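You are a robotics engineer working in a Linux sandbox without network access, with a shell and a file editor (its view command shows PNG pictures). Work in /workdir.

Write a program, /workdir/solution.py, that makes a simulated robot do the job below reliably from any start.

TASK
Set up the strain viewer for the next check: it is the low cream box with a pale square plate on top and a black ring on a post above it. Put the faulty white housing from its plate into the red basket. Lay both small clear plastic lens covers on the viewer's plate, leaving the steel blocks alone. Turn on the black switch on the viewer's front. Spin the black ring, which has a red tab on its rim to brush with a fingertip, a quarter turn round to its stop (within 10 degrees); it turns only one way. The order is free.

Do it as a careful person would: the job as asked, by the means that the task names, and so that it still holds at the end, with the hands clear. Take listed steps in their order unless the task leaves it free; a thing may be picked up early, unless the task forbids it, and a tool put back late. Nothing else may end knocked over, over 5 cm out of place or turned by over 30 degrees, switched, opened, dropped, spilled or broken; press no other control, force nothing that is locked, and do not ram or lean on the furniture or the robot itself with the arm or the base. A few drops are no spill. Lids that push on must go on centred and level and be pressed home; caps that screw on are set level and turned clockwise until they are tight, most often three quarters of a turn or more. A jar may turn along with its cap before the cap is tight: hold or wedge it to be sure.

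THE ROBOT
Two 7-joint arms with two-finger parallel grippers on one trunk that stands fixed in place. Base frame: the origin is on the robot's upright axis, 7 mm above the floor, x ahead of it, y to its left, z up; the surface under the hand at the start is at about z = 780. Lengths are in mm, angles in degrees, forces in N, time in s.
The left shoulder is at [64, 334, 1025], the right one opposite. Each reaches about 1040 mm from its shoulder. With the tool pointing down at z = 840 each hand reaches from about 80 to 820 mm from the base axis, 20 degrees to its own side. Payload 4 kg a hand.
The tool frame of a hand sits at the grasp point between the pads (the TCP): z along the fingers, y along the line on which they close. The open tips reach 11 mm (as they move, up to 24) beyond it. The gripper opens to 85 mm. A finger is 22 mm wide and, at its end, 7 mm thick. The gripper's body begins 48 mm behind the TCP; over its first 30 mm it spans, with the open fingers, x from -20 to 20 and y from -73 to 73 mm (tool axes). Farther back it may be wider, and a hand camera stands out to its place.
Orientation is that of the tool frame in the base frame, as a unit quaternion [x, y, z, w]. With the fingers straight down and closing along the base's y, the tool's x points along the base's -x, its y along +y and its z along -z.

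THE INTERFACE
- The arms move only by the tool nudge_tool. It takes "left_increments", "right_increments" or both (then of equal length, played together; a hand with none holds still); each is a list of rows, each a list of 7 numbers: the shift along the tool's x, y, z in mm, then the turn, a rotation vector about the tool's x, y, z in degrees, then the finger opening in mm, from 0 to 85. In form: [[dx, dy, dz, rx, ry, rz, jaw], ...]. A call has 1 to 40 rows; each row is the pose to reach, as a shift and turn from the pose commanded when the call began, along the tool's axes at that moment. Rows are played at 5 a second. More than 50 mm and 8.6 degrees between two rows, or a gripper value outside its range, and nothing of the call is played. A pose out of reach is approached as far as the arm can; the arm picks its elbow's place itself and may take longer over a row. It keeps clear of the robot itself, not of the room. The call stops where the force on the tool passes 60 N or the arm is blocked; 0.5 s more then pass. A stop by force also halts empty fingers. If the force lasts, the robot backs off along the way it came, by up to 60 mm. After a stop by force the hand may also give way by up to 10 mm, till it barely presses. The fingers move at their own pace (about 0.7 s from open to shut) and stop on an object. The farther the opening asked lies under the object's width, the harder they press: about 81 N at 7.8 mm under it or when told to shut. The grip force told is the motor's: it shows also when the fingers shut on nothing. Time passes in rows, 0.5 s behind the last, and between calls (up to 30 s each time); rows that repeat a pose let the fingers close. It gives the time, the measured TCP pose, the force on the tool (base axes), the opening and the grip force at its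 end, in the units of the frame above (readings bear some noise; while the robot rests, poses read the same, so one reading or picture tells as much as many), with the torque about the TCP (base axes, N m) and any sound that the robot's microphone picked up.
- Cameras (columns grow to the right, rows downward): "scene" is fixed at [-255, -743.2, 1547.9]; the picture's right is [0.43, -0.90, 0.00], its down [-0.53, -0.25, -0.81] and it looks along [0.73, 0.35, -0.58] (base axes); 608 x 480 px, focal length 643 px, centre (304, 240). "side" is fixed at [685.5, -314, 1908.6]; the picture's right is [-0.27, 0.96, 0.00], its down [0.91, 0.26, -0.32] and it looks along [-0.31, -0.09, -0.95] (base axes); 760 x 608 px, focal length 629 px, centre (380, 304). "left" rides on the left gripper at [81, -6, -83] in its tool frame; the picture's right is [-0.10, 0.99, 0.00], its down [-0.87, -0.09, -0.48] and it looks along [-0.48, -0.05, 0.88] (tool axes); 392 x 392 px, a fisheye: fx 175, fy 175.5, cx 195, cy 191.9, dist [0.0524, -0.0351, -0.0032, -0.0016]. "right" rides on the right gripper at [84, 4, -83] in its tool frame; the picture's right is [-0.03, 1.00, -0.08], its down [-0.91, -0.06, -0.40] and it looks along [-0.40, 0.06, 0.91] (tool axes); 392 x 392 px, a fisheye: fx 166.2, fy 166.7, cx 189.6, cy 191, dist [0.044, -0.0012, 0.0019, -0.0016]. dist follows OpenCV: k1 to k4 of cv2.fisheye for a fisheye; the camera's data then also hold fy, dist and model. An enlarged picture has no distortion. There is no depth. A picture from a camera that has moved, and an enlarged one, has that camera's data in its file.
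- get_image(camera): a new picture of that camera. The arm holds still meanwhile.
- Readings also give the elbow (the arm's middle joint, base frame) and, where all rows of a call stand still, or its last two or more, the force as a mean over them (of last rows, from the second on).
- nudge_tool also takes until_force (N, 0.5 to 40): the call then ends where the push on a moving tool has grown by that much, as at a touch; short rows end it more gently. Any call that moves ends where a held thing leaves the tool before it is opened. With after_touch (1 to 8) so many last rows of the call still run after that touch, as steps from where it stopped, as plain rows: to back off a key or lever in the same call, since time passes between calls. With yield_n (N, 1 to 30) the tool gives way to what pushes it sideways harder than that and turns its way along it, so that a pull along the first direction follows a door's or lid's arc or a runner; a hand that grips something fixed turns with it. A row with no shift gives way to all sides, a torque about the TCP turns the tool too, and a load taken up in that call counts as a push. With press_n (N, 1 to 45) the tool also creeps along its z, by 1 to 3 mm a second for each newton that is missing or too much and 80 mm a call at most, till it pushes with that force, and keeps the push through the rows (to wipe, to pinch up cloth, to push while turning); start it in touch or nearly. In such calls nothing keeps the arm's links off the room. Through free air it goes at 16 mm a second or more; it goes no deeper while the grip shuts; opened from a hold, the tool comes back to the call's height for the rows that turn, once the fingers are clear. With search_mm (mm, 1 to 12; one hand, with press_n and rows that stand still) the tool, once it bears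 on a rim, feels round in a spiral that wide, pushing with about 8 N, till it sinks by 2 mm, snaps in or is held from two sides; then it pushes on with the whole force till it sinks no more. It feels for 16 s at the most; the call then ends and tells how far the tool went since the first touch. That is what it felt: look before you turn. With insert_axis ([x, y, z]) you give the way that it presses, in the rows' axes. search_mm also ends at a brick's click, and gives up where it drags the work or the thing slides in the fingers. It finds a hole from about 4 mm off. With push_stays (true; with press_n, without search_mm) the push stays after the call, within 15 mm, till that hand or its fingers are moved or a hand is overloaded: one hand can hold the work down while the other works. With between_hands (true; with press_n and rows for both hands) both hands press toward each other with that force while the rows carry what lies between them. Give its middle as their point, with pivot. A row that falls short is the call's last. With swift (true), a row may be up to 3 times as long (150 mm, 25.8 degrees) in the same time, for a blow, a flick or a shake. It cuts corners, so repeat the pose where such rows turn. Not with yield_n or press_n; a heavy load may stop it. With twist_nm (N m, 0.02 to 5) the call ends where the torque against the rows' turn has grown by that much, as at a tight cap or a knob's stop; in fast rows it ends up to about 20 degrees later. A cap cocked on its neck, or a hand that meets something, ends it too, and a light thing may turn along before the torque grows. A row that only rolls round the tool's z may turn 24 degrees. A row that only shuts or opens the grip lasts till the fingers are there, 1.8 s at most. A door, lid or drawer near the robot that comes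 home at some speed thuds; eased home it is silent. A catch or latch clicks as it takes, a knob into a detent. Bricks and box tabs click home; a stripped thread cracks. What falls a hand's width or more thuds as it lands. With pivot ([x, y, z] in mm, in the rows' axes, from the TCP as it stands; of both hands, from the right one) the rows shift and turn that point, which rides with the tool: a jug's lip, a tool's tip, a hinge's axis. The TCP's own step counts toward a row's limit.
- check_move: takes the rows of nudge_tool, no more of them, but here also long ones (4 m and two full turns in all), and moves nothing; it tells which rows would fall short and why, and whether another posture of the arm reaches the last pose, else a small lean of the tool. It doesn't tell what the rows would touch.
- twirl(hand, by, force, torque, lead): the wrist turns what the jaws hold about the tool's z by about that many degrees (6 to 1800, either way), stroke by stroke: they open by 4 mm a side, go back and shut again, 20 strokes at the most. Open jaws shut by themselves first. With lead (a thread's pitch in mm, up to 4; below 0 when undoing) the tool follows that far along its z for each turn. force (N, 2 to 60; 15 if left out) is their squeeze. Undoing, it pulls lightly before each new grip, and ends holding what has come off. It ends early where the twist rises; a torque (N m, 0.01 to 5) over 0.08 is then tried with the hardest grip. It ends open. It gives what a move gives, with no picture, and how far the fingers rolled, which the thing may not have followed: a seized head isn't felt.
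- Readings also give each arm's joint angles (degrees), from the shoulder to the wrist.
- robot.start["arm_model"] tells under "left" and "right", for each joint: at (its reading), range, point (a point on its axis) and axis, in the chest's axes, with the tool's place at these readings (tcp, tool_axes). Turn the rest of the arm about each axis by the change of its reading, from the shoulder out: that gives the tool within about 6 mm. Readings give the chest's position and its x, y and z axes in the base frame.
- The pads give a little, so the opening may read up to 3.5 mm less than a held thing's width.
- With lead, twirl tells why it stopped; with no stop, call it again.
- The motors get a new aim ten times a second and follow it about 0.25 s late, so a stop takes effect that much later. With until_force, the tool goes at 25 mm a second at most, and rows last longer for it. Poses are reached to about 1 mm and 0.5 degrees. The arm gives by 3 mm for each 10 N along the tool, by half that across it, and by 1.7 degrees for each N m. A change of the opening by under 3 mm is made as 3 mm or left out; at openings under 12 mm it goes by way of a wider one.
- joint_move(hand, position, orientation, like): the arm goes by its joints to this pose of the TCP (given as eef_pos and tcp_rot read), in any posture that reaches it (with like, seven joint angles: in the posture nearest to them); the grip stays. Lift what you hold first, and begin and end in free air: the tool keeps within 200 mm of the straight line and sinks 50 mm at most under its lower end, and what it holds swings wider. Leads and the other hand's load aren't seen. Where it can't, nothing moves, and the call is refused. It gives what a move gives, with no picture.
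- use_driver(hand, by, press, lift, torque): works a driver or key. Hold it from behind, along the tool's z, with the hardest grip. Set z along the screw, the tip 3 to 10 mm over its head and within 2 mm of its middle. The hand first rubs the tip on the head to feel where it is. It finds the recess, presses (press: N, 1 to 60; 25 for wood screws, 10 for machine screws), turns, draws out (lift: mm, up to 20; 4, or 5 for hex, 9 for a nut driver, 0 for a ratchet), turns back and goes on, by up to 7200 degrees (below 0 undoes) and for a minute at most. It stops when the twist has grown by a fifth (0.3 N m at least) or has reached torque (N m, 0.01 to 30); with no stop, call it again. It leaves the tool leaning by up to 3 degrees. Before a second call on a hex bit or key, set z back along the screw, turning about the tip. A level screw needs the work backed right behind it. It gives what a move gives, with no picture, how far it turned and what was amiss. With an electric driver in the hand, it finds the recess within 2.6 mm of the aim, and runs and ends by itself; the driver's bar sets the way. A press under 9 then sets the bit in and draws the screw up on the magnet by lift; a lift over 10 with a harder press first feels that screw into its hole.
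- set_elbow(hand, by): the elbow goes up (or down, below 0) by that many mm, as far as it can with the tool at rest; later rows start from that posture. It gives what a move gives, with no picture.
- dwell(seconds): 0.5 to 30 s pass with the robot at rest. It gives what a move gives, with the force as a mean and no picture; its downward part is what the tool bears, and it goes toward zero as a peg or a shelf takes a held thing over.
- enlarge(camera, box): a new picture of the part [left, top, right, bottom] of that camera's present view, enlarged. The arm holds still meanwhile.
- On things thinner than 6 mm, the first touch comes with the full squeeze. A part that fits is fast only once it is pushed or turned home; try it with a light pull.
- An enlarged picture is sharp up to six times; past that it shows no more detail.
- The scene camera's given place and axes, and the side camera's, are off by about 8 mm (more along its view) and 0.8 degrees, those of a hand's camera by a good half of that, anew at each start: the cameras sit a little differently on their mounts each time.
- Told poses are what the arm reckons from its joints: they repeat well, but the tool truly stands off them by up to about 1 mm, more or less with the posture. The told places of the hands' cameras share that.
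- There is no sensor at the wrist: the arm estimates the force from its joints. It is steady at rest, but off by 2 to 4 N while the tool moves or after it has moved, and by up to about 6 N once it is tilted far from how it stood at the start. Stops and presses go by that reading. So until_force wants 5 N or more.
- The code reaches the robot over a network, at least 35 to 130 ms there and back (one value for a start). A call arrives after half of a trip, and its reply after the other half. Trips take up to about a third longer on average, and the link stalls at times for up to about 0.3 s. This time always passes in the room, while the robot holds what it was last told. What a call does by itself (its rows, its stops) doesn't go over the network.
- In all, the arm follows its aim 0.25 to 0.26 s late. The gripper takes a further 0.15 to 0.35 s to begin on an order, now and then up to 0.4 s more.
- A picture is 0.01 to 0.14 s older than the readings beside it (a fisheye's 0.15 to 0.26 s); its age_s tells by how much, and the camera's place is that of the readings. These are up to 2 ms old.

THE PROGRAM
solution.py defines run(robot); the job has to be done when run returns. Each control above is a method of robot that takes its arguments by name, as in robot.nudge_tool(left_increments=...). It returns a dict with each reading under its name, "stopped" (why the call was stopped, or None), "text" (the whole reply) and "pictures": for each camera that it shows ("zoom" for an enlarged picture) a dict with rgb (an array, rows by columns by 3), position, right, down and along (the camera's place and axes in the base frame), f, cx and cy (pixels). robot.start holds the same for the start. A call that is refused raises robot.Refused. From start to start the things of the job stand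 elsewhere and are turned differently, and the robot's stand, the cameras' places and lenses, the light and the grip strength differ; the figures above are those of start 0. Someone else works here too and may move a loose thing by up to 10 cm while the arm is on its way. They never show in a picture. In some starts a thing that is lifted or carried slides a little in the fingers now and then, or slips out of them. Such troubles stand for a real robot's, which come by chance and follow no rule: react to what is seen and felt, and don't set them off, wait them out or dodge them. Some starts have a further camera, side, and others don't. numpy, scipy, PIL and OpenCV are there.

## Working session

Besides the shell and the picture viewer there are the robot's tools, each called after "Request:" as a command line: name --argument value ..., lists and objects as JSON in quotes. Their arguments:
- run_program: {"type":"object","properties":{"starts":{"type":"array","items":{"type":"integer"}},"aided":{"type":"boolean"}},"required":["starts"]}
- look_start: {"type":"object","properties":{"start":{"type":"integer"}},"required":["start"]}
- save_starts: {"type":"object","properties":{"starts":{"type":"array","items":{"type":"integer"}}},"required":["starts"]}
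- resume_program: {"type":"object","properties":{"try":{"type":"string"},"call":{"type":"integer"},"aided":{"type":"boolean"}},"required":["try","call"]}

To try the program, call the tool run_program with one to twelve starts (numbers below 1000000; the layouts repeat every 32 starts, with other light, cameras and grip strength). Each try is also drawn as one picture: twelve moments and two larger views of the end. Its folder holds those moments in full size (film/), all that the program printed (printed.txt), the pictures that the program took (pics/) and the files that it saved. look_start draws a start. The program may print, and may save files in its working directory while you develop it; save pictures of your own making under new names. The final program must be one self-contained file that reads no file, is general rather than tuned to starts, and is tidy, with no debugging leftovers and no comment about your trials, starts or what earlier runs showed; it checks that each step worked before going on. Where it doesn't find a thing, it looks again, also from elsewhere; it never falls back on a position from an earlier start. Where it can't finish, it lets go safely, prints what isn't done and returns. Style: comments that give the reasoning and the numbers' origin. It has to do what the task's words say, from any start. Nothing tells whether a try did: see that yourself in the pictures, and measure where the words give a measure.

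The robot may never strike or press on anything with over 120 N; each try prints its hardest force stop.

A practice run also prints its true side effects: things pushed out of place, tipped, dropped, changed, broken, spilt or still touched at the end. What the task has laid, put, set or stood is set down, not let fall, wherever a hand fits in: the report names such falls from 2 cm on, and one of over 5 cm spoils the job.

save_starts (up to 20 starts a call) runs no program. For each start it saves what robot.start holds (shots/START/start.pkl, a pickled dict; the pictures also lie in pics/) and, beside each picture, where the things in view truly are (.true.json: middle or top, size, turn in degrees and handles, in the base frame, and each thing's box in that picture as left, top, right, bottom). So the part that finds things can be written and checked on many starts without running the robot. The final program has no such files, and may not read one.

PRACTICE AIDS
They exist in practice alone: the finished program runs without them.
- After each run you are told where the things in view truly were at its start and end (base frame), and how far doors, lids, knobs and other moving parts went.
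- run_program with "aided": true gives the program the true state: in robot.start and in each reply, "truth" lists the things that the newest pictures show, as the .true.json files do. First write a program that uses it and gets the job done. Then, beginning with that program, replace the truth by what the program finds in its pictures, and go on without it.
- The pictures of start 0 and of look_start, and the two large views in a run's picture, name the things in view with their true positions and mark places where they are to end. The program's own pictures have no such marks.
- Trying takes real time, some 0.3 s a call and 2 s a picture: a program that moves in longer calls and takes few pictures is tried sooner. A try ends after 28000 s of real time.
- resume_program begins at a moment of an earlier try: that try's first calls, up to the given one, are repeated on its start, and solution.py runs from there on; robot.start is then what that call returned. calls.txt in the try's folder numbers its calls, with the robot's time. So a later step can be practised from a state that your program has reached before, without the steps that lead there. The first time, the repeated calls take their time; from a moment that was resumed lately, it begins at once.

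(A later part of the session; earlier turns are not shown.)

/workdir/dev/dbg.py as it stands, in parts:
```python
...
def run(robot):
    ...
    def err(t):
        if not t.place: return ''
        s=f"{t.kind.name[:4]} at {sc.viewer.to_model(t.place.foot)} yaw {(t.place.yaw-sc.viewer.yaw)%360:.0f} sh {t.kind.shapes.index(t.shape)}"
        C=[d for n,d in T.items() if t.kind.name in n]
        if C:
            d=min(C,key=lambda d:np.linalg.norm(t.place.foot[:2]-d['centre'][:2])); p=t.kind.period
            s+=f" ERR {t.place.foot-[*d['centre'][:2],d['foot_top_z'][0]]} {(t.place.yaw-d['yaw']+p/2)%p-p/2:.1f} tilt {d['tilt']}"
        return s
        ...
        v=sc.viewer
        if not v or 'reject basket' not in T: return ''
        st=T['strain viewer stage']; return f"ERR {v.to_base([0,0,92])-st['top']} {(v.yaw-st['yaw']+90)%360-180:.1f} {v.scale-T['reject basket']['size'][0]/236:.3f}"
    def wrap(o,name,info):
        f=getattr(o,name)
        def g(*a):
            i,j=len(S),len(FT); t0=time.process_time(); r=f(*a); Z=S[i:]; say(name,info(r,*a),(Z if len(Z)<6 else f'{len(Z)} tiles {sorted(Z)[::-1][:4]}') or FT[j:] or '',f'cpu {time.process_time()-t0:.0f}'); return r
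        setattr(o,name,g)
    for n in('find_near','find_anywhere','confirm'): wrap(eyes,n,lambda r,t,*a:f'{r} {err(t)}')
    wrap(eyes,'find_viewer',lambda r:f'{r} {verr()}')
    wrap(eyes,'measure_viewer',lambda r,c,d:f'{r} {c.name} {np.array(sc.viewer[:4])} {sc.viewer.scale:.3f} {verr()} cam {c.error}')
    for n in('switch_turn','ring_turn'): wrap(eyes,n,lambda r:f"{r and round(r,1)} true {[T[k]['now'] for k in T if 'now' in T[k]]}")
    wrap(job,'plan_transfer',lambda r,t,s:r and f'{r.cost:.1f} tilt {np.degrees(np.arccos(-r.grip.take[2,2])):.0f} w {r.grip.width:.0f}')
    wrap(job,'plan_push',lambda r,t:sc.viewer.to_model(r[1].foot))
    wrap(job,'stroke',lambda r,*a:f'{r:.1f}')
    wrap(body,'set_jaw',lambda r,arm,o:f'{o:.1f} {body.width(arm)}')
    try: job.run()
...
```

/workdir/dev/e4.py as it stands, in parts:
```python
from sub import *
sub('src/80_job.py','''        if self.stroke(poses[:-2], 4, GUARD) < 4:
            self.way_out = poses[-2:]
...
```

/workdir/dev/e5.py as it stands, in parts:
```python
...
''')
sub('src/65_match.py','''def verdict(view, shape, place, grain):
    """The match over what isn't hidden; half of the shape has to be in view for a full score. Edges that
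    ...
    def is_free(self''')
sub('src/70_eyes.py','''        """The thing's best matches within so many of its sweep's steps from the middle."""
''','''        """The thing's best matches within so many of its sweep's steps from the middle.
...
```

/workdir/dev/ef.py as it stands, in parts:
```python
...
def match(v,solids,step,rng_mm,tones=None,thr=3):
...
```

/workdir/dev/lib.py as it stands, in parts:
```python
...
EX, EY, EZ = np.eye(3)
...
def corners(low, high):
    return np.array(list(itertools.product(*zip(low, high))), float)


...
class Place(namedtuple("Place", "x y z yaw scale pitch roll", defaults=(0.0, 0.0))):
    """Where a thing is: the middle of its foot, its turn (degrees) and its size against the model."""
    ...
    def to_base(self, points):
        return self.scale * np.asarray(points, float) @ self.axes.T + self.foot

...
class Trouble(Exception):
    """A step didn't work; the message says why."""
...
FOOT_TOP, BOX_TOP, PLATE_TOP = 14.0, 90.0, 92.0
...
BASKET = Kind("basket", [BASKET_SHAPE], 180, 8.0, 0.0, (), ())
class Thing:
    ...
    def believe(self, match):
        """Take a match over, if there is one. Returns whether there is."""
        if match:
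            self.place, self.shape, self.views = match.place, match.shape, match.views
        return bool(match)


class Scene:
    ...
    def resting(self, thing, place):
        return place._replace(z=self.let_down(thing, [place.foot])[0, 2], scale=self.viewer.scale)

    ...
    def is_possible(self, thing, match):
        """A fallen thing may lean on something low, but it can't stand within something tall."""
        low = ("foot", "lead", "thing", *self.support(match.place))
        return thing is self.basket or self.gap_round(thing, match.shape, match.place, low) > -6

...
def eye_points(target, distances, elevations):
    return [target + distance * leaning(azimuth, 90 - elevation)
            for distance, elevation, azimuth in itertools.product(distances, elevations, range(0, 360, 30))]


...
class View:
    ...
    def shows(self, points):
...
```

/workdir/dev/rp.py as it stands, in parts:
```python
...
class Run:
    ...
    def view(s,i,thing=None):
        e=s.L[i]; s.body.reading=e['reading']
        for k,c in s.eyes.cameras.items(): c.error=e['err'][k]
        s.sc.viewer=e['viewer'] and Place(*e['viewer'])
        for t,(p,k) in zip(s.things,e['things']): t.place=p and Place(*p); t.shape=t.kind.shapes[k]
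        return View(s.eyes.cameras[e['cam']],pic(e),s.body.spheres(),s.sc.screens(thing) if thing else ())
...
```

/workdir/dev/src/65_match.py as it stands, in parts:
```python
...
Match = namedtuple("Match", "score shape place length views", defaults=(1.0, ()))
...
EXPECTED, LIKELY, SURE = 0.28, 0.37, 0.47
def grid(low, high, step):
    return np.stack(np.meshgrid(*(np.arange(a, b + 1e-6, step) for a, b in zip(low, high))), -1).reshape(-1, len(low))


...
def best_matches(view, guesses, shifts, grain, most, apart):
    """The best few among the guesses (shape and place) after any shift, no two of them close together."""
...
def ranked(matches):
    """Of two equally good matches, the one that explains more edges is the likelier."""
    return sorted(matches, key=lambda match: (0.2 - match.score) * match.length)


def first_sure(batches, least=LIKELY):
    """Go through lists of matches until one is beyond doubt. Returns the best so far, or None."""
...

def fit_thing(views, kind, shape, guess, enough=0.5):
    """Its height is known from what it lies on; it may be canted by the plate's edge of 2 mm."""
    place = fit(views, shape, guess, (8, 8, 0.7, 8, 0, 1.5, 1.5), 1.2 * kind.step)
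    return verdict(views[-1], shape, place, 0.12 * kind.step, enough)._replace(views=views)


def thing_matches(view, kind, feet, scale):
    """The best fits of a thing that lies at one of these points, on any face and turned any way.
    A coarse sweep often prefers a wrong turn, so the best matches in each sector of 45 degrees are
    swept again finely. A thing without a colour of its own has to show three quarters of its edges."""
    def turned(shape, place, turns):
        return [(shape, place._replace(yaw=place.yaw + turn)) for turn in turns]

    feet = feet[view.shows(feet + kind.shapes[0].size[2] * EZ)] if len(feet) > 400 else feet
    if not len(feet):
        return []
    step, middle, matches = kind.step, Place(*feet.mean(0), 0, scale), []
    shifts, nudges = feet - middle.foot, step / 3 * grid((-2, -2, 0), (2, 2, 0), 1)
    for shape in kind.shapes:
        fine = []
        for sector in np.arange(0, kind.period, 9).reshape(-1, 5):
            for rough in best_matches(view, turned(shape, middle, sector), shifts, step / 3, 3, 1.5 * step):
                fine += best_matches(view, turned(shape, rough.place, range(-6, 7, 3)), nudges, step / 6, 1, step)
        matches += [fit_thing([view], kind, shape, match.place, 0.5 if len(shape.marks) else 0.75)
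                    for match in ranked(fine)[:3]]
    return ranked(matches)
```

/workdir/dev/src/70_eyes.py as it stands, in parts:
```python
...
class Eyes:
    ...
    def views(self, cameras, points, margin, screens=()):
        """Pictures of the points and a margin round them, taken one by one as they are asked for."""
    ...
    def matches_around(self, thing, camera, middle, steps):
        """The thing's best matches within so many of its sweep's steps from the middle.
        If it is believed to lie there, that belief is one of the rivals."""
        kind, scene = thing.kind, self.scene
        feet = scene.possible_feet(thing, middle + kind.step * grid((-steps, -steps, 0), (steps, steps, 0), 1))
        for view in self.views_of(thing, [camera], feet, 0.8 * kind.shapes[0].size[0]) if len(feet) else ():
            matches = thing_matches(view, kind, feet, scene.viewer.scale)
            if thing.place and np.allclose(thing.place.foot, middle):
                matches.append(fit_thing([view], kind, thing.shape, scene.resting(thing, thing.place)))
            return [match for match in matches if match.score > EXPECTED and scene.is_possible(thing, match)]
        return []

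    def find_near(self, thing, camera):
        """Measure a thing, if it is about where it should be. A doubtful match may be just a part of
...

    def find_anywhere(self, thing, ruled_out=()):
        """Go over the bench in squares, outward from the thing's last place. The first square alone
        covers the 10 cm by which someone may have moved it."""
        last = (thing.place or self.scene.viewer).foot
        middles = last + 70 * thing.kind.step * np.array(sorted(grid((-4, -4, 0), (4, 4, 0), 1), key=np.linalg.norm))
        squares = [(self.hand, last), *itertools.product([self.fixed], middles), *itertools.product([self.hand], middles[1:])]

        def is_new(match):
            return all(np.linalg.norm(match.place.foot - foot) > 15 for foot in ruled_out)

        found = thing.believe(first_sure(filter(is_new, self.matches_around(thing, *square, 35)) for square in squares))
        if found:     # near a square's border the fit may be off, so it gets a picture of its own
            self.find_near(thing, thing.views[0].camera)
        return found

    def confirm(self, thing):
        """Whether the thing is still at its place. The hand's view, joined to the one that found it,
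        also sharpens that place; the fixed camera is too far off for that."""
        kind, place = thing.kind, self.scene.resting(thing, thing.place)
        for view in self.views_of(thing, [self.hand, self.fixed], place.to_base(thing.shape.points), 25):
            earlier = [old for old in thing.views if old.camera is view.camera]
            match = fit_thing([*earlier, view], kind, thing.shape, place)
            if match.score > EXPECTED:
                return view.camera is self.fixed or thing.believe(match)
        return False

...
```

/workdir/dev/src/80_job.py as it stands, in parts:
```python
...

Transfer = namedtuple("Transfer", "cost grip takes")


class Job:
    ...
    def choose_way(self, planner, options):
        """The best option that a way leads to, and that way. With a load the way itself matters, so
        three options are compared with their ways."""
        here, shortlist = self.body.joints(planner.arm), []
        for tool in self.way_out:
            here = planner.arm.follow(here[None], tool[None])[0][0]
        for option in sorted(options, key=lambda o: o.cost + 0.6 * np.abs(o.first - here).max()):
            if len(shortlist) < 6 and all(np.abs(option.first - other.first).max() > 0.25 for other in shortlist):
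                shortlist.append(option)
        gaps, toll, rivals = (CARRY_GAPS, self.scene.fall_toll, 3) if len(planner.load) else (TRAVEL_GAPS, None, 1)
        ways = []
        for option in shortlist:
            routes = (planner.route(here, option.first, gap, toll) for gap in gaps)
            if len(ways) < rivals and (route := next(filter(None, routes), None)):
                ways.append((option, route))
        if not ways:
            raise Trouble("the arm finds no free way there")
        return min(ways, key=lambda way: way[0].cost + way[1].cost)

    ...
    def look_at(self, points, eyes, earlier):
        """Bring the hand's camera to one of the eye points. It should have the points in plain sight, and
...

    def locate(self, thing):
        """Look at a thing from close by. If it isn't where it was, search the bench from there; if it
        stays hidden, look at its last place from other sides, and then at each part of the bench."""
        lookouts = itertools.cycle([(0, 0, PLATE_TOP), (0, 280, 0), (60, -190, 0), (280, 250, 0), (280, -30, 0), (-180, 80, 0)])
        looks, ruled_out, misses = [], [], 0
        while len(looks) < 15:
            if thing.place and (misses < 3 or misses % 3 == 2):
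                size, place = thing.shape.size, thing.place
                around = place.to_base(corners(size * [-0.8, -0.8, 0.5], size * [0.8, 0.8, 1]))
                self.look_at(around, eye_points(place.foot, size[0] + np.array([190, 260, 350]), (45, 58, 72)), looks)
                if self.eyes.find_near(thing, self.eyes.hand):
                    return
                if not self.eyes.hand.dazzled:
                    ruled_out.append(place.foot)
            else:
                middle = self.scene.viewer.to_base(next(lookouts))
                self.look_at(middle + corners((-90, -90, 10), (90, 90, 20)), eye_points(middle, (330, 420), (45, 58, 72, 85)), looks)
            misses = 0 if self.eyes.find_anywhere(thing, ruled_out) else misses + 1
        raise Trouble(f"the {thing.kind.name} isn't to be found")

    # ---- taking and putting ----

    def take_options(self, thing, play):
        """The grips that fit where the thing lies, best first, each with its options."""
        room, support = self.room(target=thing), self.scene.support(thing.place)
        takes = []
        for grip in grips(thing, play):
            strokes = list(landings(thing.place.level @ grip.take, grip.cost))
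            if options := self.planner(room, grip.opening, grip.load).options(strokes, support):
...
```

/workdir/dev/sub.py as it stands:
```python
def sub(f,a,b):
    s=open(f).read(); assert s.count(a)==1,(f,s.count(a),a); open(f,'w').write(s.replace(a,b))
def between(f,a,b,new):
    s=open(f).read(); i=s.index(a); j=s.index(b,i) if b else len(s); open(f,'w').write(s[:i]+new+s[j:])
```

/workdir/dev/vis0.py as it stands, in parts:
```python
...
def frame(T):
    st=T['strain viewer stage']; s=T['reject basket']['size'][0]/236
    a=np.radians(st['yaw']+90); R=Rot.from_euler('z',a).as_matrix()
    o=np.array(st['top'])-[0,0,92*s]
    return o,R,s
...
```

View /workdir/dev/m1.png

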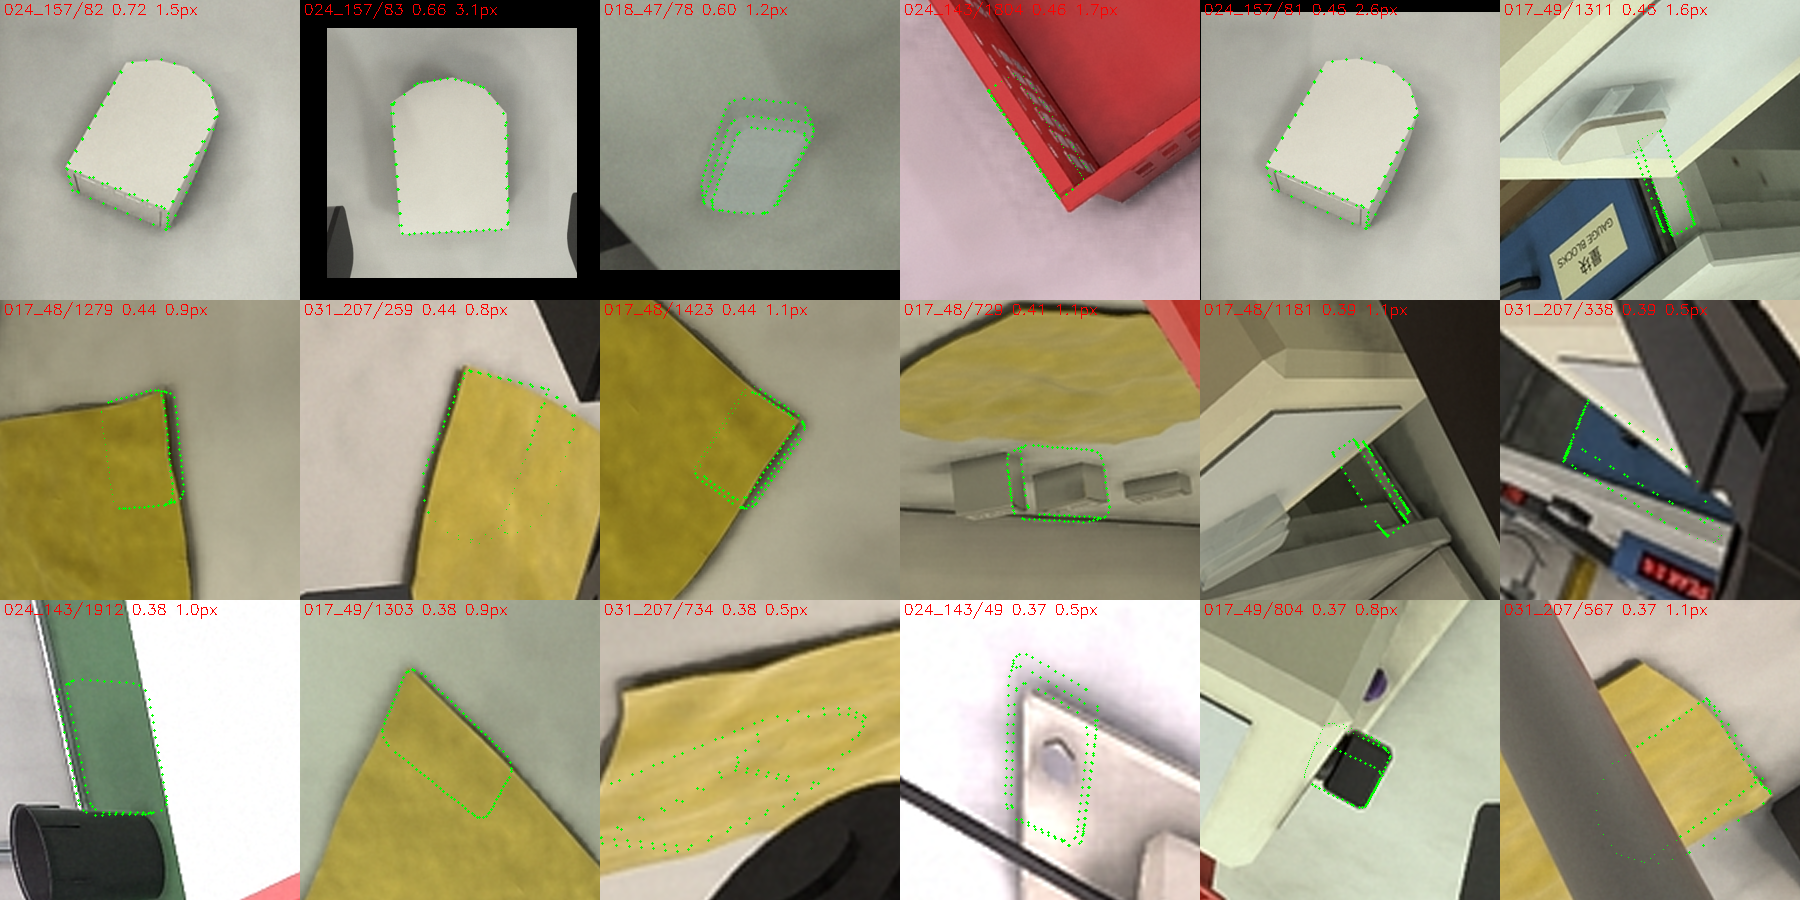

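```bash
cd /workdir/dev && cat > e6.py <<'EOF'
from sub import *
sub('src/65_match.py','def fit_thing(views, kind, shape, guess, enough=0.5):','def fit_thing(views, kind, shape, guess, enough=0.5):')
between('src/65_match.py','def thing_matches(',None,'''def thing_matches(view, kind, feet, scale, beliefs=()):
    """The best fits of a thing that lies at one of these points, on any face and turned any way, or
    as one of the beliefs has it. A coarse sweep often prefers a wrong turn, so the best matches in each
    sector of 45 degrees are swept again finely."""
    def turned(shape, place, turns):
        return [(shape, place._replace(yaw=place.yaw + turn)) for turn in turns]

    feet = feet[view.shows(feet + kind.shapes[0].size[2] * EZ)] if len(feet) > 400 else feet
    if not len(feet):
        return []
    step, middle, guesses = kind.step, Place(*feet.mean(0), 0, scale), list(beliefs)
    shifts, nudges = feet - middle.foot, step / 3 * grid((-2, -2, 0), (2, 2, 0), 1)
    for shape in kind.shapes:
        fine = []
        for sector in np.arange(0, kind.period, 9).reshape(-1, 5):
            for rough in best_matches(view, turned(shape, middle, sector), shifts, step / 3, 3, 1.5 * step):
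                fine += best_matches(view, turned(shape, rough.place, range(-6, 7, 3)), nudges, step / 6, 1, step)
        guesses += ranked(fine)[:3]
    enough = 0.5 if kind is BASKET else 0.75     # without a colour to go by, half of an outline proves little
    return ranked(fit_thing([view], kind, guess.shape, guess.place, enough) for guess in guesses)


''')
sub('src/70_eyes.py','''            matches = thing_matches(view, kind, feet, scene.viewer.scale)
            if thing.place and np.allclose(thing.place.foot, middle):
                matches.append(fit_thing([view], kind, thing.shape, scene.resting(thing, thing.place)))
            return [match for match in matches if match.score > EXPECTED and scene.is_possible(thing, match)]
''','''            believed = thing.place and np.allclose(thing.place.foot, middle)
            beliefs = [Match(0.0, thing.shape, scene.resting(thing, thing.place))] if believed else []
            matches = thing_matches(view, kind, feet, scene.viewer.scale, beliefs)
            return [match for match in matches if scene.is_possible(thing, match)]
''')
between('src/70_eyes.py','    def find_anywhere(','    def confirm(','''    def find_anywhere(self, thing, known=()):
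        """Go over the bench in squares, outward from the thing's last place. The first square alone
        covers the 10 cm by which someone may have moved it. Places that are known already don't count.
        Returns the score of what was found, or 0."""
        last = (thing.place or self.scene.viewer).foot
        middles = last + 70 * thing.kind.step * np.array(sorted(grid((-4, -4, 0), (4, 4, 0), 1), key=np.linalg.norm))
        squares = [(self.hand, last), *itertools.product([self.fixed], middles), *itertools.product([self.hand], middles[1:])]

        def is_new(match):
            return all(np.linalg.norm(match.place.foot - place.foot) > 15 for place in known)

        best = first_sure(filter(is_new, self.matches_around(thing, *square, 35)) for square in squares)
        if not thing.believe(best):
            return 0.0
        self.find_near(thing, thing.views[0].camera)     # near a square's border the fit may be off
        return best.score

''')
between('src/80_job.py','    def locate(self, thing):','    # ---- taking and putting ----','''    def look_closely(self, thing, doubt, earlier):
        """Look at the thing's place and doubt mm round it. Returns whether the arm gets there."""
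        size, place = thing.shape.size, thing.place
        x, y, _ = 0.8 * size + doubt
        around = place.to_base(corners((-x, -y, size[2] / 2), (x, y, size[2])))
        elevations = (45, 58, 72, 85) if doubt else (45, 58, 72)     # the steepest looks into gaps
        try:
            self.look_at(around, eye_points(place.foot, size[0] + doubt + np.array([190, 260, 350]), elevations), earlier)
        except NoWay:
            return False
        return True

    def locate(self, thing):
        """Measure a thing from close by. Each look goes to the likeliest clue: the thing's last place,
        a match seen from afar, or else some part of the bench. After a look in vain that clue counts
        for less, and the bench is searched from there. The last place is worth three looks."""
        viewer, last, looks = self.scene.viewer, Match(0.6, thing.shape, thing.place), []
        parts = [Match(EXPECTED, thing.shape, Place(*viewer.to_base(spot), 0, viewer.scale)) for spot in BENCH_PARTS]
        clues = [*parts, last] if last.place else [*parts]
        for _ in range(15):
            best = np.argmax([clue.score for clue in clues])
            thing.believe(clues[best])
            if self.look_closely(thing, 150 * max(last.score - clues[best].score, 0), looks):
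                if self.eyes.find_near(thing, self.eyes.hand):
                    return
                if score := self.eyes.find_anywhere(thing, [clue.place for clue in clues[len(parts):]]):
                    clues.append(Match(score, thing.shape, thing.place))
            clues[best] = clues[best]._replace(score=0.7 * clues[best].score)
        thing.believe(last)
        raise Trouble(f"the {thing.kind.name} isn't to be found")

''')
sub('src/80_job.py','raise Trouble("the arm finds no free way there")','raise NoWay("the arm finds no free way there")')
sub('src/80_job.py','''Transfer = namedtuple("Transfer", "cost grip takes")
''','''# The middles of the parts of the bench that are searched one by one, in the viewer's frame.
BENCH_PARTS = [(0, 0, PLATE_TOP), (0, 280, 0), (60, -190, 0), (280, 250, 0), (280, -30, 0), (-180, 80, 0)]

Transfer = namedtuple("Transfer", "cost grip takes")


class NoWay(Trouble):
    pass
''')
sub('dbg.py',"lambda r,t,*a:f'{r} {err(t)}'","lambda r,t,*a:f'{bool(r)} {err(t)}'")
EOF
python3 e6.py && ./build.sh dbg.py && cat sw.py expo.py | head -70; ls *.py | tr '\n' ' '
```

```text
from rp import *
from scipy.optimize import minimize
D=[]
for d in sorted(glob.glob('/workdir/runs/01[5-8]_*')+glob.glob('/workdir/runs/024_*')):
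    run=d.split('/')[-1]
    try: r=Run(run)
    except Exception: continue
    last=None
    for i,e in enumerate(r.L):
        b=e.get('best')
        if b and SH[b[1]] is SWITCH_SHAPE and 'file' in e:
            r=Run(run) if last is not None else r
            v=r.view(i); V=r.sc.viewer; v.screens=[(VIEWER_SHAPE,V)]
            if last is not None and np.linalg.norm(last-v.eye)<2: continue
            last=v.eye; turn=0 if b[2][6]<0 else 90
            D.append((run,i,v,Place(*V.to_base(SWITCH_HUB),V.yaw,V.scale,0,turn-45),b[0]))
print(len(D))
def shape(p):
    R0,R1,x1,x0,x2=p
    C=np.vstack([slab(disc(0,0,R1),x0),slab(disc(0,0,R0),x1,x2)])[:,[2,0,1]]
    return Shape([(PADDLE,BLACK),(C,BLACK)],[(corners((-14,-1,-9),(-6,1,9)),DARK)])
def ev(p):
    s=shape(p); M=[verdict(v,s,fit([v],s,pl,(2,2,2,0,0,0,15),2,pl),.4) for _,_,v,pl,_ in D]
    return np.array([(m.score,m.place.roll-d[3].roll) for m,d in zip(M,D)])
if __name__=='__main__':
  P=[(10.7,10.7,1,0,8)]+[(R0,R1,x1,x0,x2) for R0 in (11.5,12,12.5) for R1,x1,x0 in ((R0,1,0),(R0-2,2,0),(R0-2,4,2),(R0-1,3,2)) for x2 in (6,8)]
  for p,A in zip(P,pmap(ev,P)): print(p,np.percentile(A[:,0],[0,10,50]),np.abs(A[:,1]).max().round(1))
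from vt import *
rows=[]
S={}
for d in glob.glob('/workdir/shots/*'):
    n=int(d.split('/')[-1]); S[n]=pickle.load(open(d+'/start.pkl','rb'))['pictures']
for d in glob.glob('/workdir/runs/0*/log.pkl'):
    n=int(d.split('start')[1].split('/')[0])
    if n not in S:
        try: S[n]=pickle.load(open(d,'rb'))['start']['pictures']
        except Exception as e: pass
for n,P in sorted(S.items()):
    tv=true_viewer(truth(n%32)); hand='left' if tv.y>0 else 'right'
    r=[n]
    for c in ('scene',hand):
        g=P[c]['rgb'].astype(np.float32); m=g.mean(2)
        noise=np.median(np.abs(m-cv2.medianBlur(m,3))[m>40]+0)
        r+=[np.percentile(m,93),(g.min(2)>248).mean(),np.abs(m-blur(m,1))[m>40].mean()]
    rows.append(r)
A=np.array(rows); print(len(A))
for name,k,s in (('scene bright',2,-1),('scene dark',1,1),('hand bright',5,-1),('hand dark',4,1),('scene grain',3,-1),('hand grain',6,-1),('scene soft',3,1),('hand soft',6,1)):
    o=np.argsort(s*A[:,k])[:8]; print(name,[(int(A[i,0]),round(A[i,k],3)) for i in o])
aided.py bb.py body_D.py body_H.py bv.py cb.py dbg.py drop.py e.py e1.py e10.py e11.py e2.py e3.py e4.py e5.py e6.py e7.py e8.py e9.py ef.py expo.py fake.py feas.py fitv.py fp.py fz.py glare.py lead.py lib.py lib0.py logs.py mb.py meas.py meas2.py mk.py mont.py mv.py one.py probe1.py probe2.py probe3.py rel.py room.py rp.py st.py sub.py sw.py sw2.py sw3.py t1.py t2.py t3.py t4.py t5.py t6.py t7.py t8.py truths.py v1.py v2.py v3.py v4.py v5.py v6.py v7.py var_B.py var_D.py var_E.py var_F.py var_G.py var_H.py vis0.py vt.py why.py why2.py 
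```

```bash
cd /workdir/dev; ls; wc -l src/*.py; cat build.sh; ls ../runs | tail -20
```

```text
a.txt
aided.py
b.txt
bb.py
body_D.py
body_H.py
build.sh
bv.py
calib.pkl
cases.pkl
cb.pkl
cb.png
cb.py
cb_old.pkl
ck.sh
covers.pkl
dbg.py
drop.py
e.py
e1.py
e10.py
e11.py
e2.py
e3.py
e4.py
e5.py
e6.py
e7.py
e8.py
e9.py
ef.py
expo.py
fake.py
feas.py
fitv.py
fp.py
fz.py
fz1.txt
fz2.txt
glare.py
lead.py
lib.py
lib0.py
logs.py
m1.png
m2.png
mb.py
mb_A_1.pkl
mb_A_2.pkl
mb_B_1.pkl
mb_D_1.pkl
mb_D_2.pkl
mb_E_1.pkl
mb_E_2.pkl
mb_H_1.pkl
mb_H_2.pkl
mb_N_1.pkl
mb_N_2.pkl
meas.py
meas2.py
mk.py
mont.py
mv.py
o1.txt
one.py
probe1.py
probe2.py
probe3.py
rel.py
room.py
rp.py
se1.txt
se2.txt
src
src_015
src_016
src_020
src_024
src_029
src_030
st.py
st_fall.txt
st_move.txt
sub.py
sw.py
sw2.py
sw3.py
t1.py
t2.py
t3.py
t4.py
t5.py
t6.py
t7.py
t8.py
truths.py
v1.py
v2.py
v3.py
v4.py
v5.py
v6.py
v7.py
var_B.py
var_D.py
var_E.py
var_F.py
var_G.py
var_H.py
vis0.py
vt.py
why.py
why2.py
     9 src/00_head.py
    94 src/10_base.py
   152 src/20_arm.py
    80 src/30_shapes.py
   120 src/35_looks.py
   205 src/40_plan.py
   131 src/45_scene.py
   176 src/50_strokes.py
    95 src/55_body.py
   179 src/60_camera.py
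   190 src/65_match.py
   155 src/70_eyes.py
   529 src/80_job.py
  2115 total
#!/bin/bash
cd /workdir/dev; cat src/*.py > lib.py; cat lib.py "$@" > ../solution.py
029_start226
029_start227
029_start228
029_start229
029_start230
029_start231
029_start239
030_start204
030_start207
030_start215
030_start216
030_start217
030_start218
030_start220
030_start221
030_start223
030_start228
030_start232
030_start239
031_start207
```

```bash
cd /workdir/dev; cat src/00_head.py src/10_base.py src/20_arm.py src/30_shapes.py
```

```text
"""Set up the strain viewer: the faulty housing goes into the red basket, both lens covers are laid on
the plate, the ring is brushed round to its stop and the switch is turned on.

The fixed camera finds the viewer roughly. The nearer arm's camera then measures it from several
sides, which also calibrates the cameras; the loose things are found by matching their outlines.
Every move is planned against a block model of the workplace, every approach stops at a touch,
and every step ends with a look at whether it has worked.
"""

import contextlib
import itertools
from collections import namedtuple
from functools import cached_property, partial

import cv2
import numpy as np
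from scipy.ndimage import binary_fill_holes, gaussian_filter1d
from scipy.sparse.csgraph import dijkstra
from scipy.spatial import ConvexHull
from scipy.spatial.transform import Rotation

# ----------------------------------------------------------------------------------------------
# Geometry helpers. Lengths are in mm; a pose is a 4 x 4 matrix in the base frame.
# ----------------------------------------------------------------------------------------------

EX, EY, EZ = np.eye(3)


def unit(v):
    v = np.asarray(v, float)
    return v / (np.linalg.norm(v, axis=-1, keepdims=True) + 1e-12)


def spin(axis, degrees):
    return Rotation.from_rotvec(unit(axis) * np.radians(degrees)).as_matrix()


def heading(degrees):
    return np.array([np.cos(np.radians(degrees)), np.sin(np.radians(degrees)), 0.0])


def pose(axes, origin):
    out = np.zeros(np.shape(axes)[:-2] + (4, 4))
    out[..., :3, :3], out[..., :3, 3], out[..., 3, 3] = axes, origin, 1.0
    return out


def tool_pose(y, z, origin):
    """The tool with its fingers along z, closing along y."""
    return pose(np.column_stack([np.cross(y, z), y, z]), origin)


def told_pose(picture):
    return pose(np.column_stack([picture[k] for k in ("right", "down", "along")]), picture["position"])


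def shifted(frame, by):
    return pose(frame[:3, :3], frame[:3, 3] + by)


def apply(frame, points):
    return np.asarray(points, float) @ frame[:3, :3].T + frame[:3, 3]


def corners(low, high):
    return np.array(list(itertools.product(*zip(low, high))), float)


def degrees_apart(a, b):
    """The angle between two poses' axes."""
    return np.degrees(np.arccos(np.clip(((a[:3, :3] * b[:3, :3]).sum() - 1) / 2, -1, 1)))


class Place(namedtuple("Place", "x y z yaw scale pitch roll", defaults=(0.0, 0.0))):
    """Where a thing is: the middle of its foot, its turn (degrees) and its size against the model."""

    @property
    def foot(self):
        return np.array(self[:3])

    @property
    def axes(self):
        return Rotation.from_euler("ZYX", [self.yaw, self.pitch, self.roll], degrees=True).as_matrix()

    @property
    def level(self):
        """Its pose, without any pitch and roll."""
        return pose(spin(EZ, self.yaw), self.foot)

    def moved(self, by):
        return Place(*(self.foot + by), *self[3:])

    def to_base(self, points):
        return self.scale * np.asarray(points, float) @ self.axes.T + self.foot

    def to_model(self, points):
        return (np.asarray(points, float) - self.foot) @ self.axes / self.scale


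class Trouble(Exception):
    """A step didn't work; the message says why."""


# ----------------------------------------------------------------------------------------------
# The arm: kinematics from robot.start["arm_model"], and its outline as spheres.
# ----------------------------------------------------------------------------------------------

PAD_HALF = 11.0       # half of a finger's 22 mm
WIDE_OPEN = 85.0
# The whole hand and wrist in a few generous spheres: rows of x, y, z, radius in the tool frame.
HAND_BULK = np.array([(0, 0, -15, 65), (0, 0, -70, 75), (40, 0, -130, 80), (0, 0, -220, 50), (0, 0, -300, 65)], float)


def tip_reach(opening):
    """How far the tips stand beyond the TCP. The fingers swing on 57 mm links, which gives the
    stated 11 mm when open and 24 mm when shut."""
    return np.sqrt(57.15 ** 2 - (opening / 2 - 5.5) ** 2) - 32.5


def finger_spheres(opening):
    """The pads and their backing, true to size."""
    tip, y = tip_reach(opening), opening / 2
    one = [(x, y + 3.5, tip - back, 3.5) for x in (-8, 8) for back in (3, 12, 22, 33)]
    one += [(0, y + 3.5, tip - 3, 3.5)] + [(0, y + 7, tip - back, 7) for back in (11, 22, 33)]
    return np.vstack([one, np.array(one) * [1, -1, 1, 1]])


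def body_spheres(opening, camera):
    """The rest of the hand, read off pictures of it and made about 2 mm too large."""
    tip, y = tip_reach(opening), opening / 2
    outer, crank = np.array([y + 25, tip - 51]), np.array([56 + opening / 12, -63 - opening / 3.6])
    side = [(x, y + 7.5, tip - 46, 9) for x in (-8, 8)]                                   # knuckles
    side += [(x, *(outer + t * (crank - outer)), 10) for x in (-6, 6) for t in (0, 0.5, 1)]  # outer links
    side += [(0, y / 2 + 10, tip / 2 - 63, 20), (0, 22, -82, 22)]                         # palm
    side += [(*(26 * heading(a))[:2], -113, 15) for a in (22, 67, 113, 158)]              # the body's rim
    side += [(-46, 14, z, 11) for z in (-90, -112)]                 # box on the side away from the camera
    side += [(x, y, -151, 16) for x, y in ((42, 35), (62, 35), (62, 12))]    # white module behind the camera
    middle = [(0, 0, z, 40) for z in range(-130, -221, -18)] + [(-40, 0, -101, 16), (55, 0, -115, 12)]
    cube = apply(camera, list(itertools.product((-7, 7), (-7, 7), (-23, -9))))     # 26 mm, behind the lens
    return np.vstack([side, np.array(side) * [1, -1, 1, 1], middle, np.column_stack([cube, np.full(8, 9.5)])])


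class Arm:
    """Joint angles are in radians here; every method works on many postures at once."""

    def __init__(self, hand, start):
        model = start["arm_model"][hand]
        chest = pose(np.transpose(start["chest axes"]), start["chest position"])
        self.hand = hand
        self.at = np.radians(model["at"])
        self.low, self.high = np.radians(model["range"]).T
        self.points = apply(chest, model["point"])
        self.axes = unit(np.array(model["axis"]) @ chest[:3, :3].T)
        tool_axes = Rotation.from_matrix(np.transpose(model["tool_axes"])).as_matrix()
        self.tool = chest @ pose(tool_axes, model["tcp"])
        # With all joints at zero the arm stands straight up and its axes lie along z and y in turn.
        tool, points, axes = (a[0] for a in self.forward(np.zeros(7)))
        self.signs = np.sign(axes[:, 1] + axes[:, 2])
        self.zero_axes = tool[:3, :3]
        self.shoulder = np.array([*points[0, :2], points[1, 2]])
        self.upper, self.fore, self.wrist = np.diff([*points[1::2, 2], tool[2, 3]])
        self.camera = np.linalg.inv(self.read_pose(start)) @ told_pose(start["pictures"][hand])

    def read_pose(self, reading):
        axes = Rotation.from_quat(reading[self.hand + "_tcp_rot"]).as_matrix()
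        return pose(axes, reading[self.hand + "_eef_pos"])

    def read_joints(self, reading):
        return np.radians(reading[self.hand + "_joint angles"])

    def forward(self, q):
        """The tool's pose, and each joint's point and axis."""
        q = np.atleast_2d(q) - self.at
        points, axes = np.empty((2, len(q), 7, 3))
        turned, shift = np.tile(np.eye(3), (len(q), 1, 1)), np.zeros((len(q), 3))
        for i in range(7):
            points[:, i], axes[:, i] = turned @ self.points[i] + shift, turned @ self.axes[i]
            k, angle = np.cross(np.eye(3), self.axes[i]), q[:, i, None, None]
            turned = turned @ (np.eye(3) + np.sin(angle) * k + (1 - np.cos(angle)) * (k @ k))
            shift = points[:, i] - turned @ self.points[i]
        return pose(turned, shift) @ self.tool, points, axes

    def follow(self, q, goals, rounds=4):
        """The postures that reach the goals with the least joint motion, and whether they do.
        Turns are weighed by the hand's length, 300 mm."""
        for round_ in range(rounds + 1):
            tool, points, axes = self.forward(q)
            turn = np.cross(tool[:, :3, :3], goals[:, :3, :3], axis=1).sum(2) / 2
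            error = np.hstack([goals[:, :3, 3] - tool[:, :3, 3], 300 * turn])
            if round_ == rounds:
                return q, np.linalg.norm(error, axis=1) < 2.0
            effect = np.concatenate([np.cross(axes, tool[:, None, :3, 3] - points), 300 * axes], axis=2)
            normal = effect.transpose(0, 2, 1) @ effect + 25 * np.eye(6)
            q = q + np.clip((effect @ np.linalg.solve(normal, error[..., None]))[..., 0], -0.5, 0.5)

    def slack(self, q):
        """Degrees left to the nearest joint limit."""
        return np.degrees(np.minimum(q - self.low, self.high - q).min(-1))

    def wrist_offset(self, goals):
        return goals[..., :3, 3] - self.wrist * goals[..., :3, 2] - self.shoulder

    def may_reach(self, goals):
        """The elbow's limit of 145 degrees keeps the wrist some 245 mm from the shoulder."""
        distance = np.linalg.norm(self.wrist_offset(goals), axis=-1)
        return (distance > 250) & (distance < self.upper + self.fore - 3)

    def postures(self, goals):
        """All ways to reach each goal: the elbow swung round in steps, the shoulder and the wrist
        flipped or not. The closed form leaves out the links' small offsets; follow() adds them."""
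        swings = np.radians(np.arange(-90, 91, 22.5))
        index = np.repeat(np.arange(len(goals)), len(swings))
        swing = np.tile(swings, len(goals))[:, None]
        offset = self.wrist_offset(goals[index])
        distance, way = np.linalg.norm(offset, axis=1, keepdims=True), unit(offset)
        along = (distance ** 2 + self.upper ** 2 - self.fore ** 2) / (2 * distance)
        up = unit(EZ - way * way[:, 2:])
        out = np.cos(swing) * up + np.sin(swing) * np.cross(way, up)
        elbow = way * along + out * np.sqrt(np.maximum(self.upper ** 2 - along ** 2, 1))
        upper, fore = unit(elbow), unit(offset - elbow)
        hinge = unit(np.cross(upper, fore)) * self.signs[3]
        bend = np.arccos(np.clip((upper * fore).sum(1), -1, 1)) * self.signs[3]

        def ball_joint(m):
            angles = np.column_stack([np.arctan2(m[:, 1, 2], m[:, 0, 2]), np.arccos(np.clip(m[:, 2, 2], -1, 1)),
                                      np.arctan2(m[:, 2, 1], -m[:, 2, 0])])
            return angles, angles * [1, -1, 1] + [np.pi, 0, np.pi]

        shoulders = ball_joint(np.stack([np.cross(hinge, upper), hinge, upper], axis=2))
        to_fore = np.stack([np.cross(hinge, fore), hinge, fore], axis=1)
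        wrists = ball_joint(to_fore @ goals[index, :3, :3] @ self.zero_axes.T)
        q = np.vstack([np.column_stack([s, bend, w]) for s in shoulders for w in wrists]) * self.signs
        q, index = (q + np.pi) % (2 * np.pi) - np.pi, np.tile(index, 4)
        inside = self.slack(q) > 0
        return q[inside], index[inside]

    def link_spheres(self, tool, points, axes):
        """Centres and radii along the upper arm, the forearm and the wrist. The links are 90 mm
        thick, more at the hinges; the radii allow for an elbow that picks its own place."""
        shoulder, elbow, wrist = points[:, 1], points[:, 3], points[:, 5]
        spheres = [(shoulder + t * (elbow - shoulder), 62) for t in (0.2, 0.4, 0.6, 0.8)]
        spheres += [(elbow + side * axes[:, 3], 70) for side in (-30, 30)]
        spheres += [(elbow + t * (wrist - elbow), 60) for t in (0.22, 0.42, 0.62, 0.82)]
        spheres += [(wrist + side * axes[:, 5], 55) for side in (-25, 25)]
        spheres += [(wrist + ahead * tool[:, :3, 2], radius) for ahead, radius in ((35, 60), (65, 50))]
        return np.stack([s[0] for s in spheres], axis=1), np.array([s[1] for s in spheres], float)

    def outline(self, reading, hand=HAND_BULK):
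        """The whole arm as it stands, as rows of x, y, z, radius in the base frame."""
        hand = np.column_stack([apply(self.read_pose(reading), hand[:, :3]), hand[:, 3]])
        centres, radii = self.link_spheres(*self.forward(self.read_joints(reading)))
        column = [(*(self.shoulder - down * EZ), 65) for down in (0, 80, 160, 240)]
        return np.vstack([column, np.column_stack([centres[0], radii]), hand])


# ----------------------------------------------------------------------------------------------
# Shapes. They were measured on rectified pictures and are given at the workplace's middle size;
# the whole workplace is up to 8 percent larger or smaller, and that factor is found with the
# viewer. The viewer's frame: origin on the bench under the plate's middle, x from its front to
# its back, z up.
# ----------------------------------------------------------------------------------------------

BENCH_HEIGHT = 820.0
BENCH = (-260.0, -300.0, 470.0, 780.0)     # the top from its edges to the upstand and the light booth
FOOT_TOP, BOX_TOP, PLATE_TOP = 14.0, 90.0, 92.0
RING_MIDDLE = np.array([-5.0, 0.0, 283.0])
RING_TOP, TAB_TOP, TAB_ORBIT, TAB_RADIUS = 291.0, 325.0, 60.0, 7.2
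SWITCH_HUB = np.array([-108.0, 0.0, 52.0])  # where the paddle leaves its collar
PADDLE_THICKNESS = 10.0
LEAD = [(100, -70, 48), (135, -71, 44), (160, -72, 40), (180, -74, 37), (200, -75, 35), (220, -76, 32),
        (240, -78, 30), (303, -80, 29), (360, -78, 41), (415, -74, 60), (470, -70, 78)]     # 6.6 mm thick
BASKET_FLOOR = 4.0
WALL, RIB_TOP = 3.0, 10.0     # the housing's wall thickness, and the height of the rib across its floor

# What the arm keeps off: name, lowest corner, highest corner and the radius of the upright edges.
# The viewer is bolted to the bench, so the other fixtures are given in its frame too.
FIXTURES = [
    ("bench", (-260, -300, -800), (490, 2500, 0), 0),
    ("box", (-100, -100, 0), (100, 100, PLATE_TOP), 0),
    ("foot", (-120, -120, 0), (160, 120, 17), 0),
    ("post", (115, -10, 0), (135, 10, 300), 10),
    ("post", (65, -12, 275), (135, 12, 290), 0),
    ("ring", (-72, -67, 275), (62, 67, RING_TOP), 67),
    ("switch", (-129, -14, 38), (-100, 14, 66), 0),
    *(("lead", np.minimum(a, b) - 3.3, np.maximum(a, b) + 3.3, 0) for a, b in zip(LEAD, LEAD[1:])),
    ("gauge", (-100, 470, 0), (140, 630, 40), 0),
    ("gauge", (-55, 510, 0), (135, 590, 355), 0),
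    ("steel blocks", (340, 440, 0), (450, 660, 35), 0),
    ("light booth", (-20, 780, 0), (470, 1500, 530), 0),
    ("upstand", (465, -305, 0), (600, 2500, 160), 0),
    ("window sill", (470, 200, 0), (600, 2500, 1500), 0),
    ("wall", (545, -2500, -800), (900, 2500, 1500), 0),
    ("second bench", (-2500, -1500, -800), (-470, -470, 10), 0),
    ("second bench", (-2500, -1500, 0), (-520, -560, 700), 0),
]

# The robot's own stand in the base frame, 20 mm too large: beam, mast and head.
STAND = [
    ("stand", (-110, -490, 0), (195, 490, 760), 0),
    ("stand", (-90, -55, 740), (20, 55, 1500), 30),
    ("stand", (-160, -150, 1440), (100, 150, 1800), 30),
]


def tab_position(turn):
    """The tab points to the viewer's front at 0 and goes round anticlockwise, seen from above."""
    return RING_MIDDLE * [1, 1, 0] - TAB_ORBIT * heading(turn)


def tab_block(turn):
    x, y, _ = tab_position(turn)
    return [("tab", (x - 8, y - 8, RING_TOP), (x + 8, y + 8, TAB_TOP), 8)]


def solid_block(name, size):
    return [(name, size * [-0.5, -0.5, 0], size * [0.5, 0.5, 1], 5)]


def filling(size):
    """Eight spheres that fill a flat thing of this size, with the middle of its foot at the origin."""
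    radius, counts = size.min() / 2, 2 ** size.argsort().argsort()
    centres = itertools.product(*(np.linspace(-1, 1, n) * (half - radius) for half, n in zip(size / 2, counts)))
    return np.array([(x, y, z + size[2] / 2, radius) for x, y, z in centres])


def basket_blocks():
    """The walls flare from a floor of 190 x 130 to the rim; each is taken as three steps."""
    blocks = [("basket floor", (-95, -65, 0), (95, 65, BASKET_FLOOR), 0)]
    for low, high, inner, outer in ((0, 20, 0, 12), (20, 40, 5, 17), (40, 61, 10, 23)):
        x0, x1, y0, y1 = 95 + inner, 95 + outer, 65 + inner, 65 + outer
        for a, b in (((x0, -y1), (x1, y1)), ((-x1, -y1), (-x0, y1)), ((-x1, y0), (x1, y1)), ((-x1, -y1), (x1, -y0))):
            blocks.append(("basket", (*a, low), (*b, high), 0))
    return blocks
```

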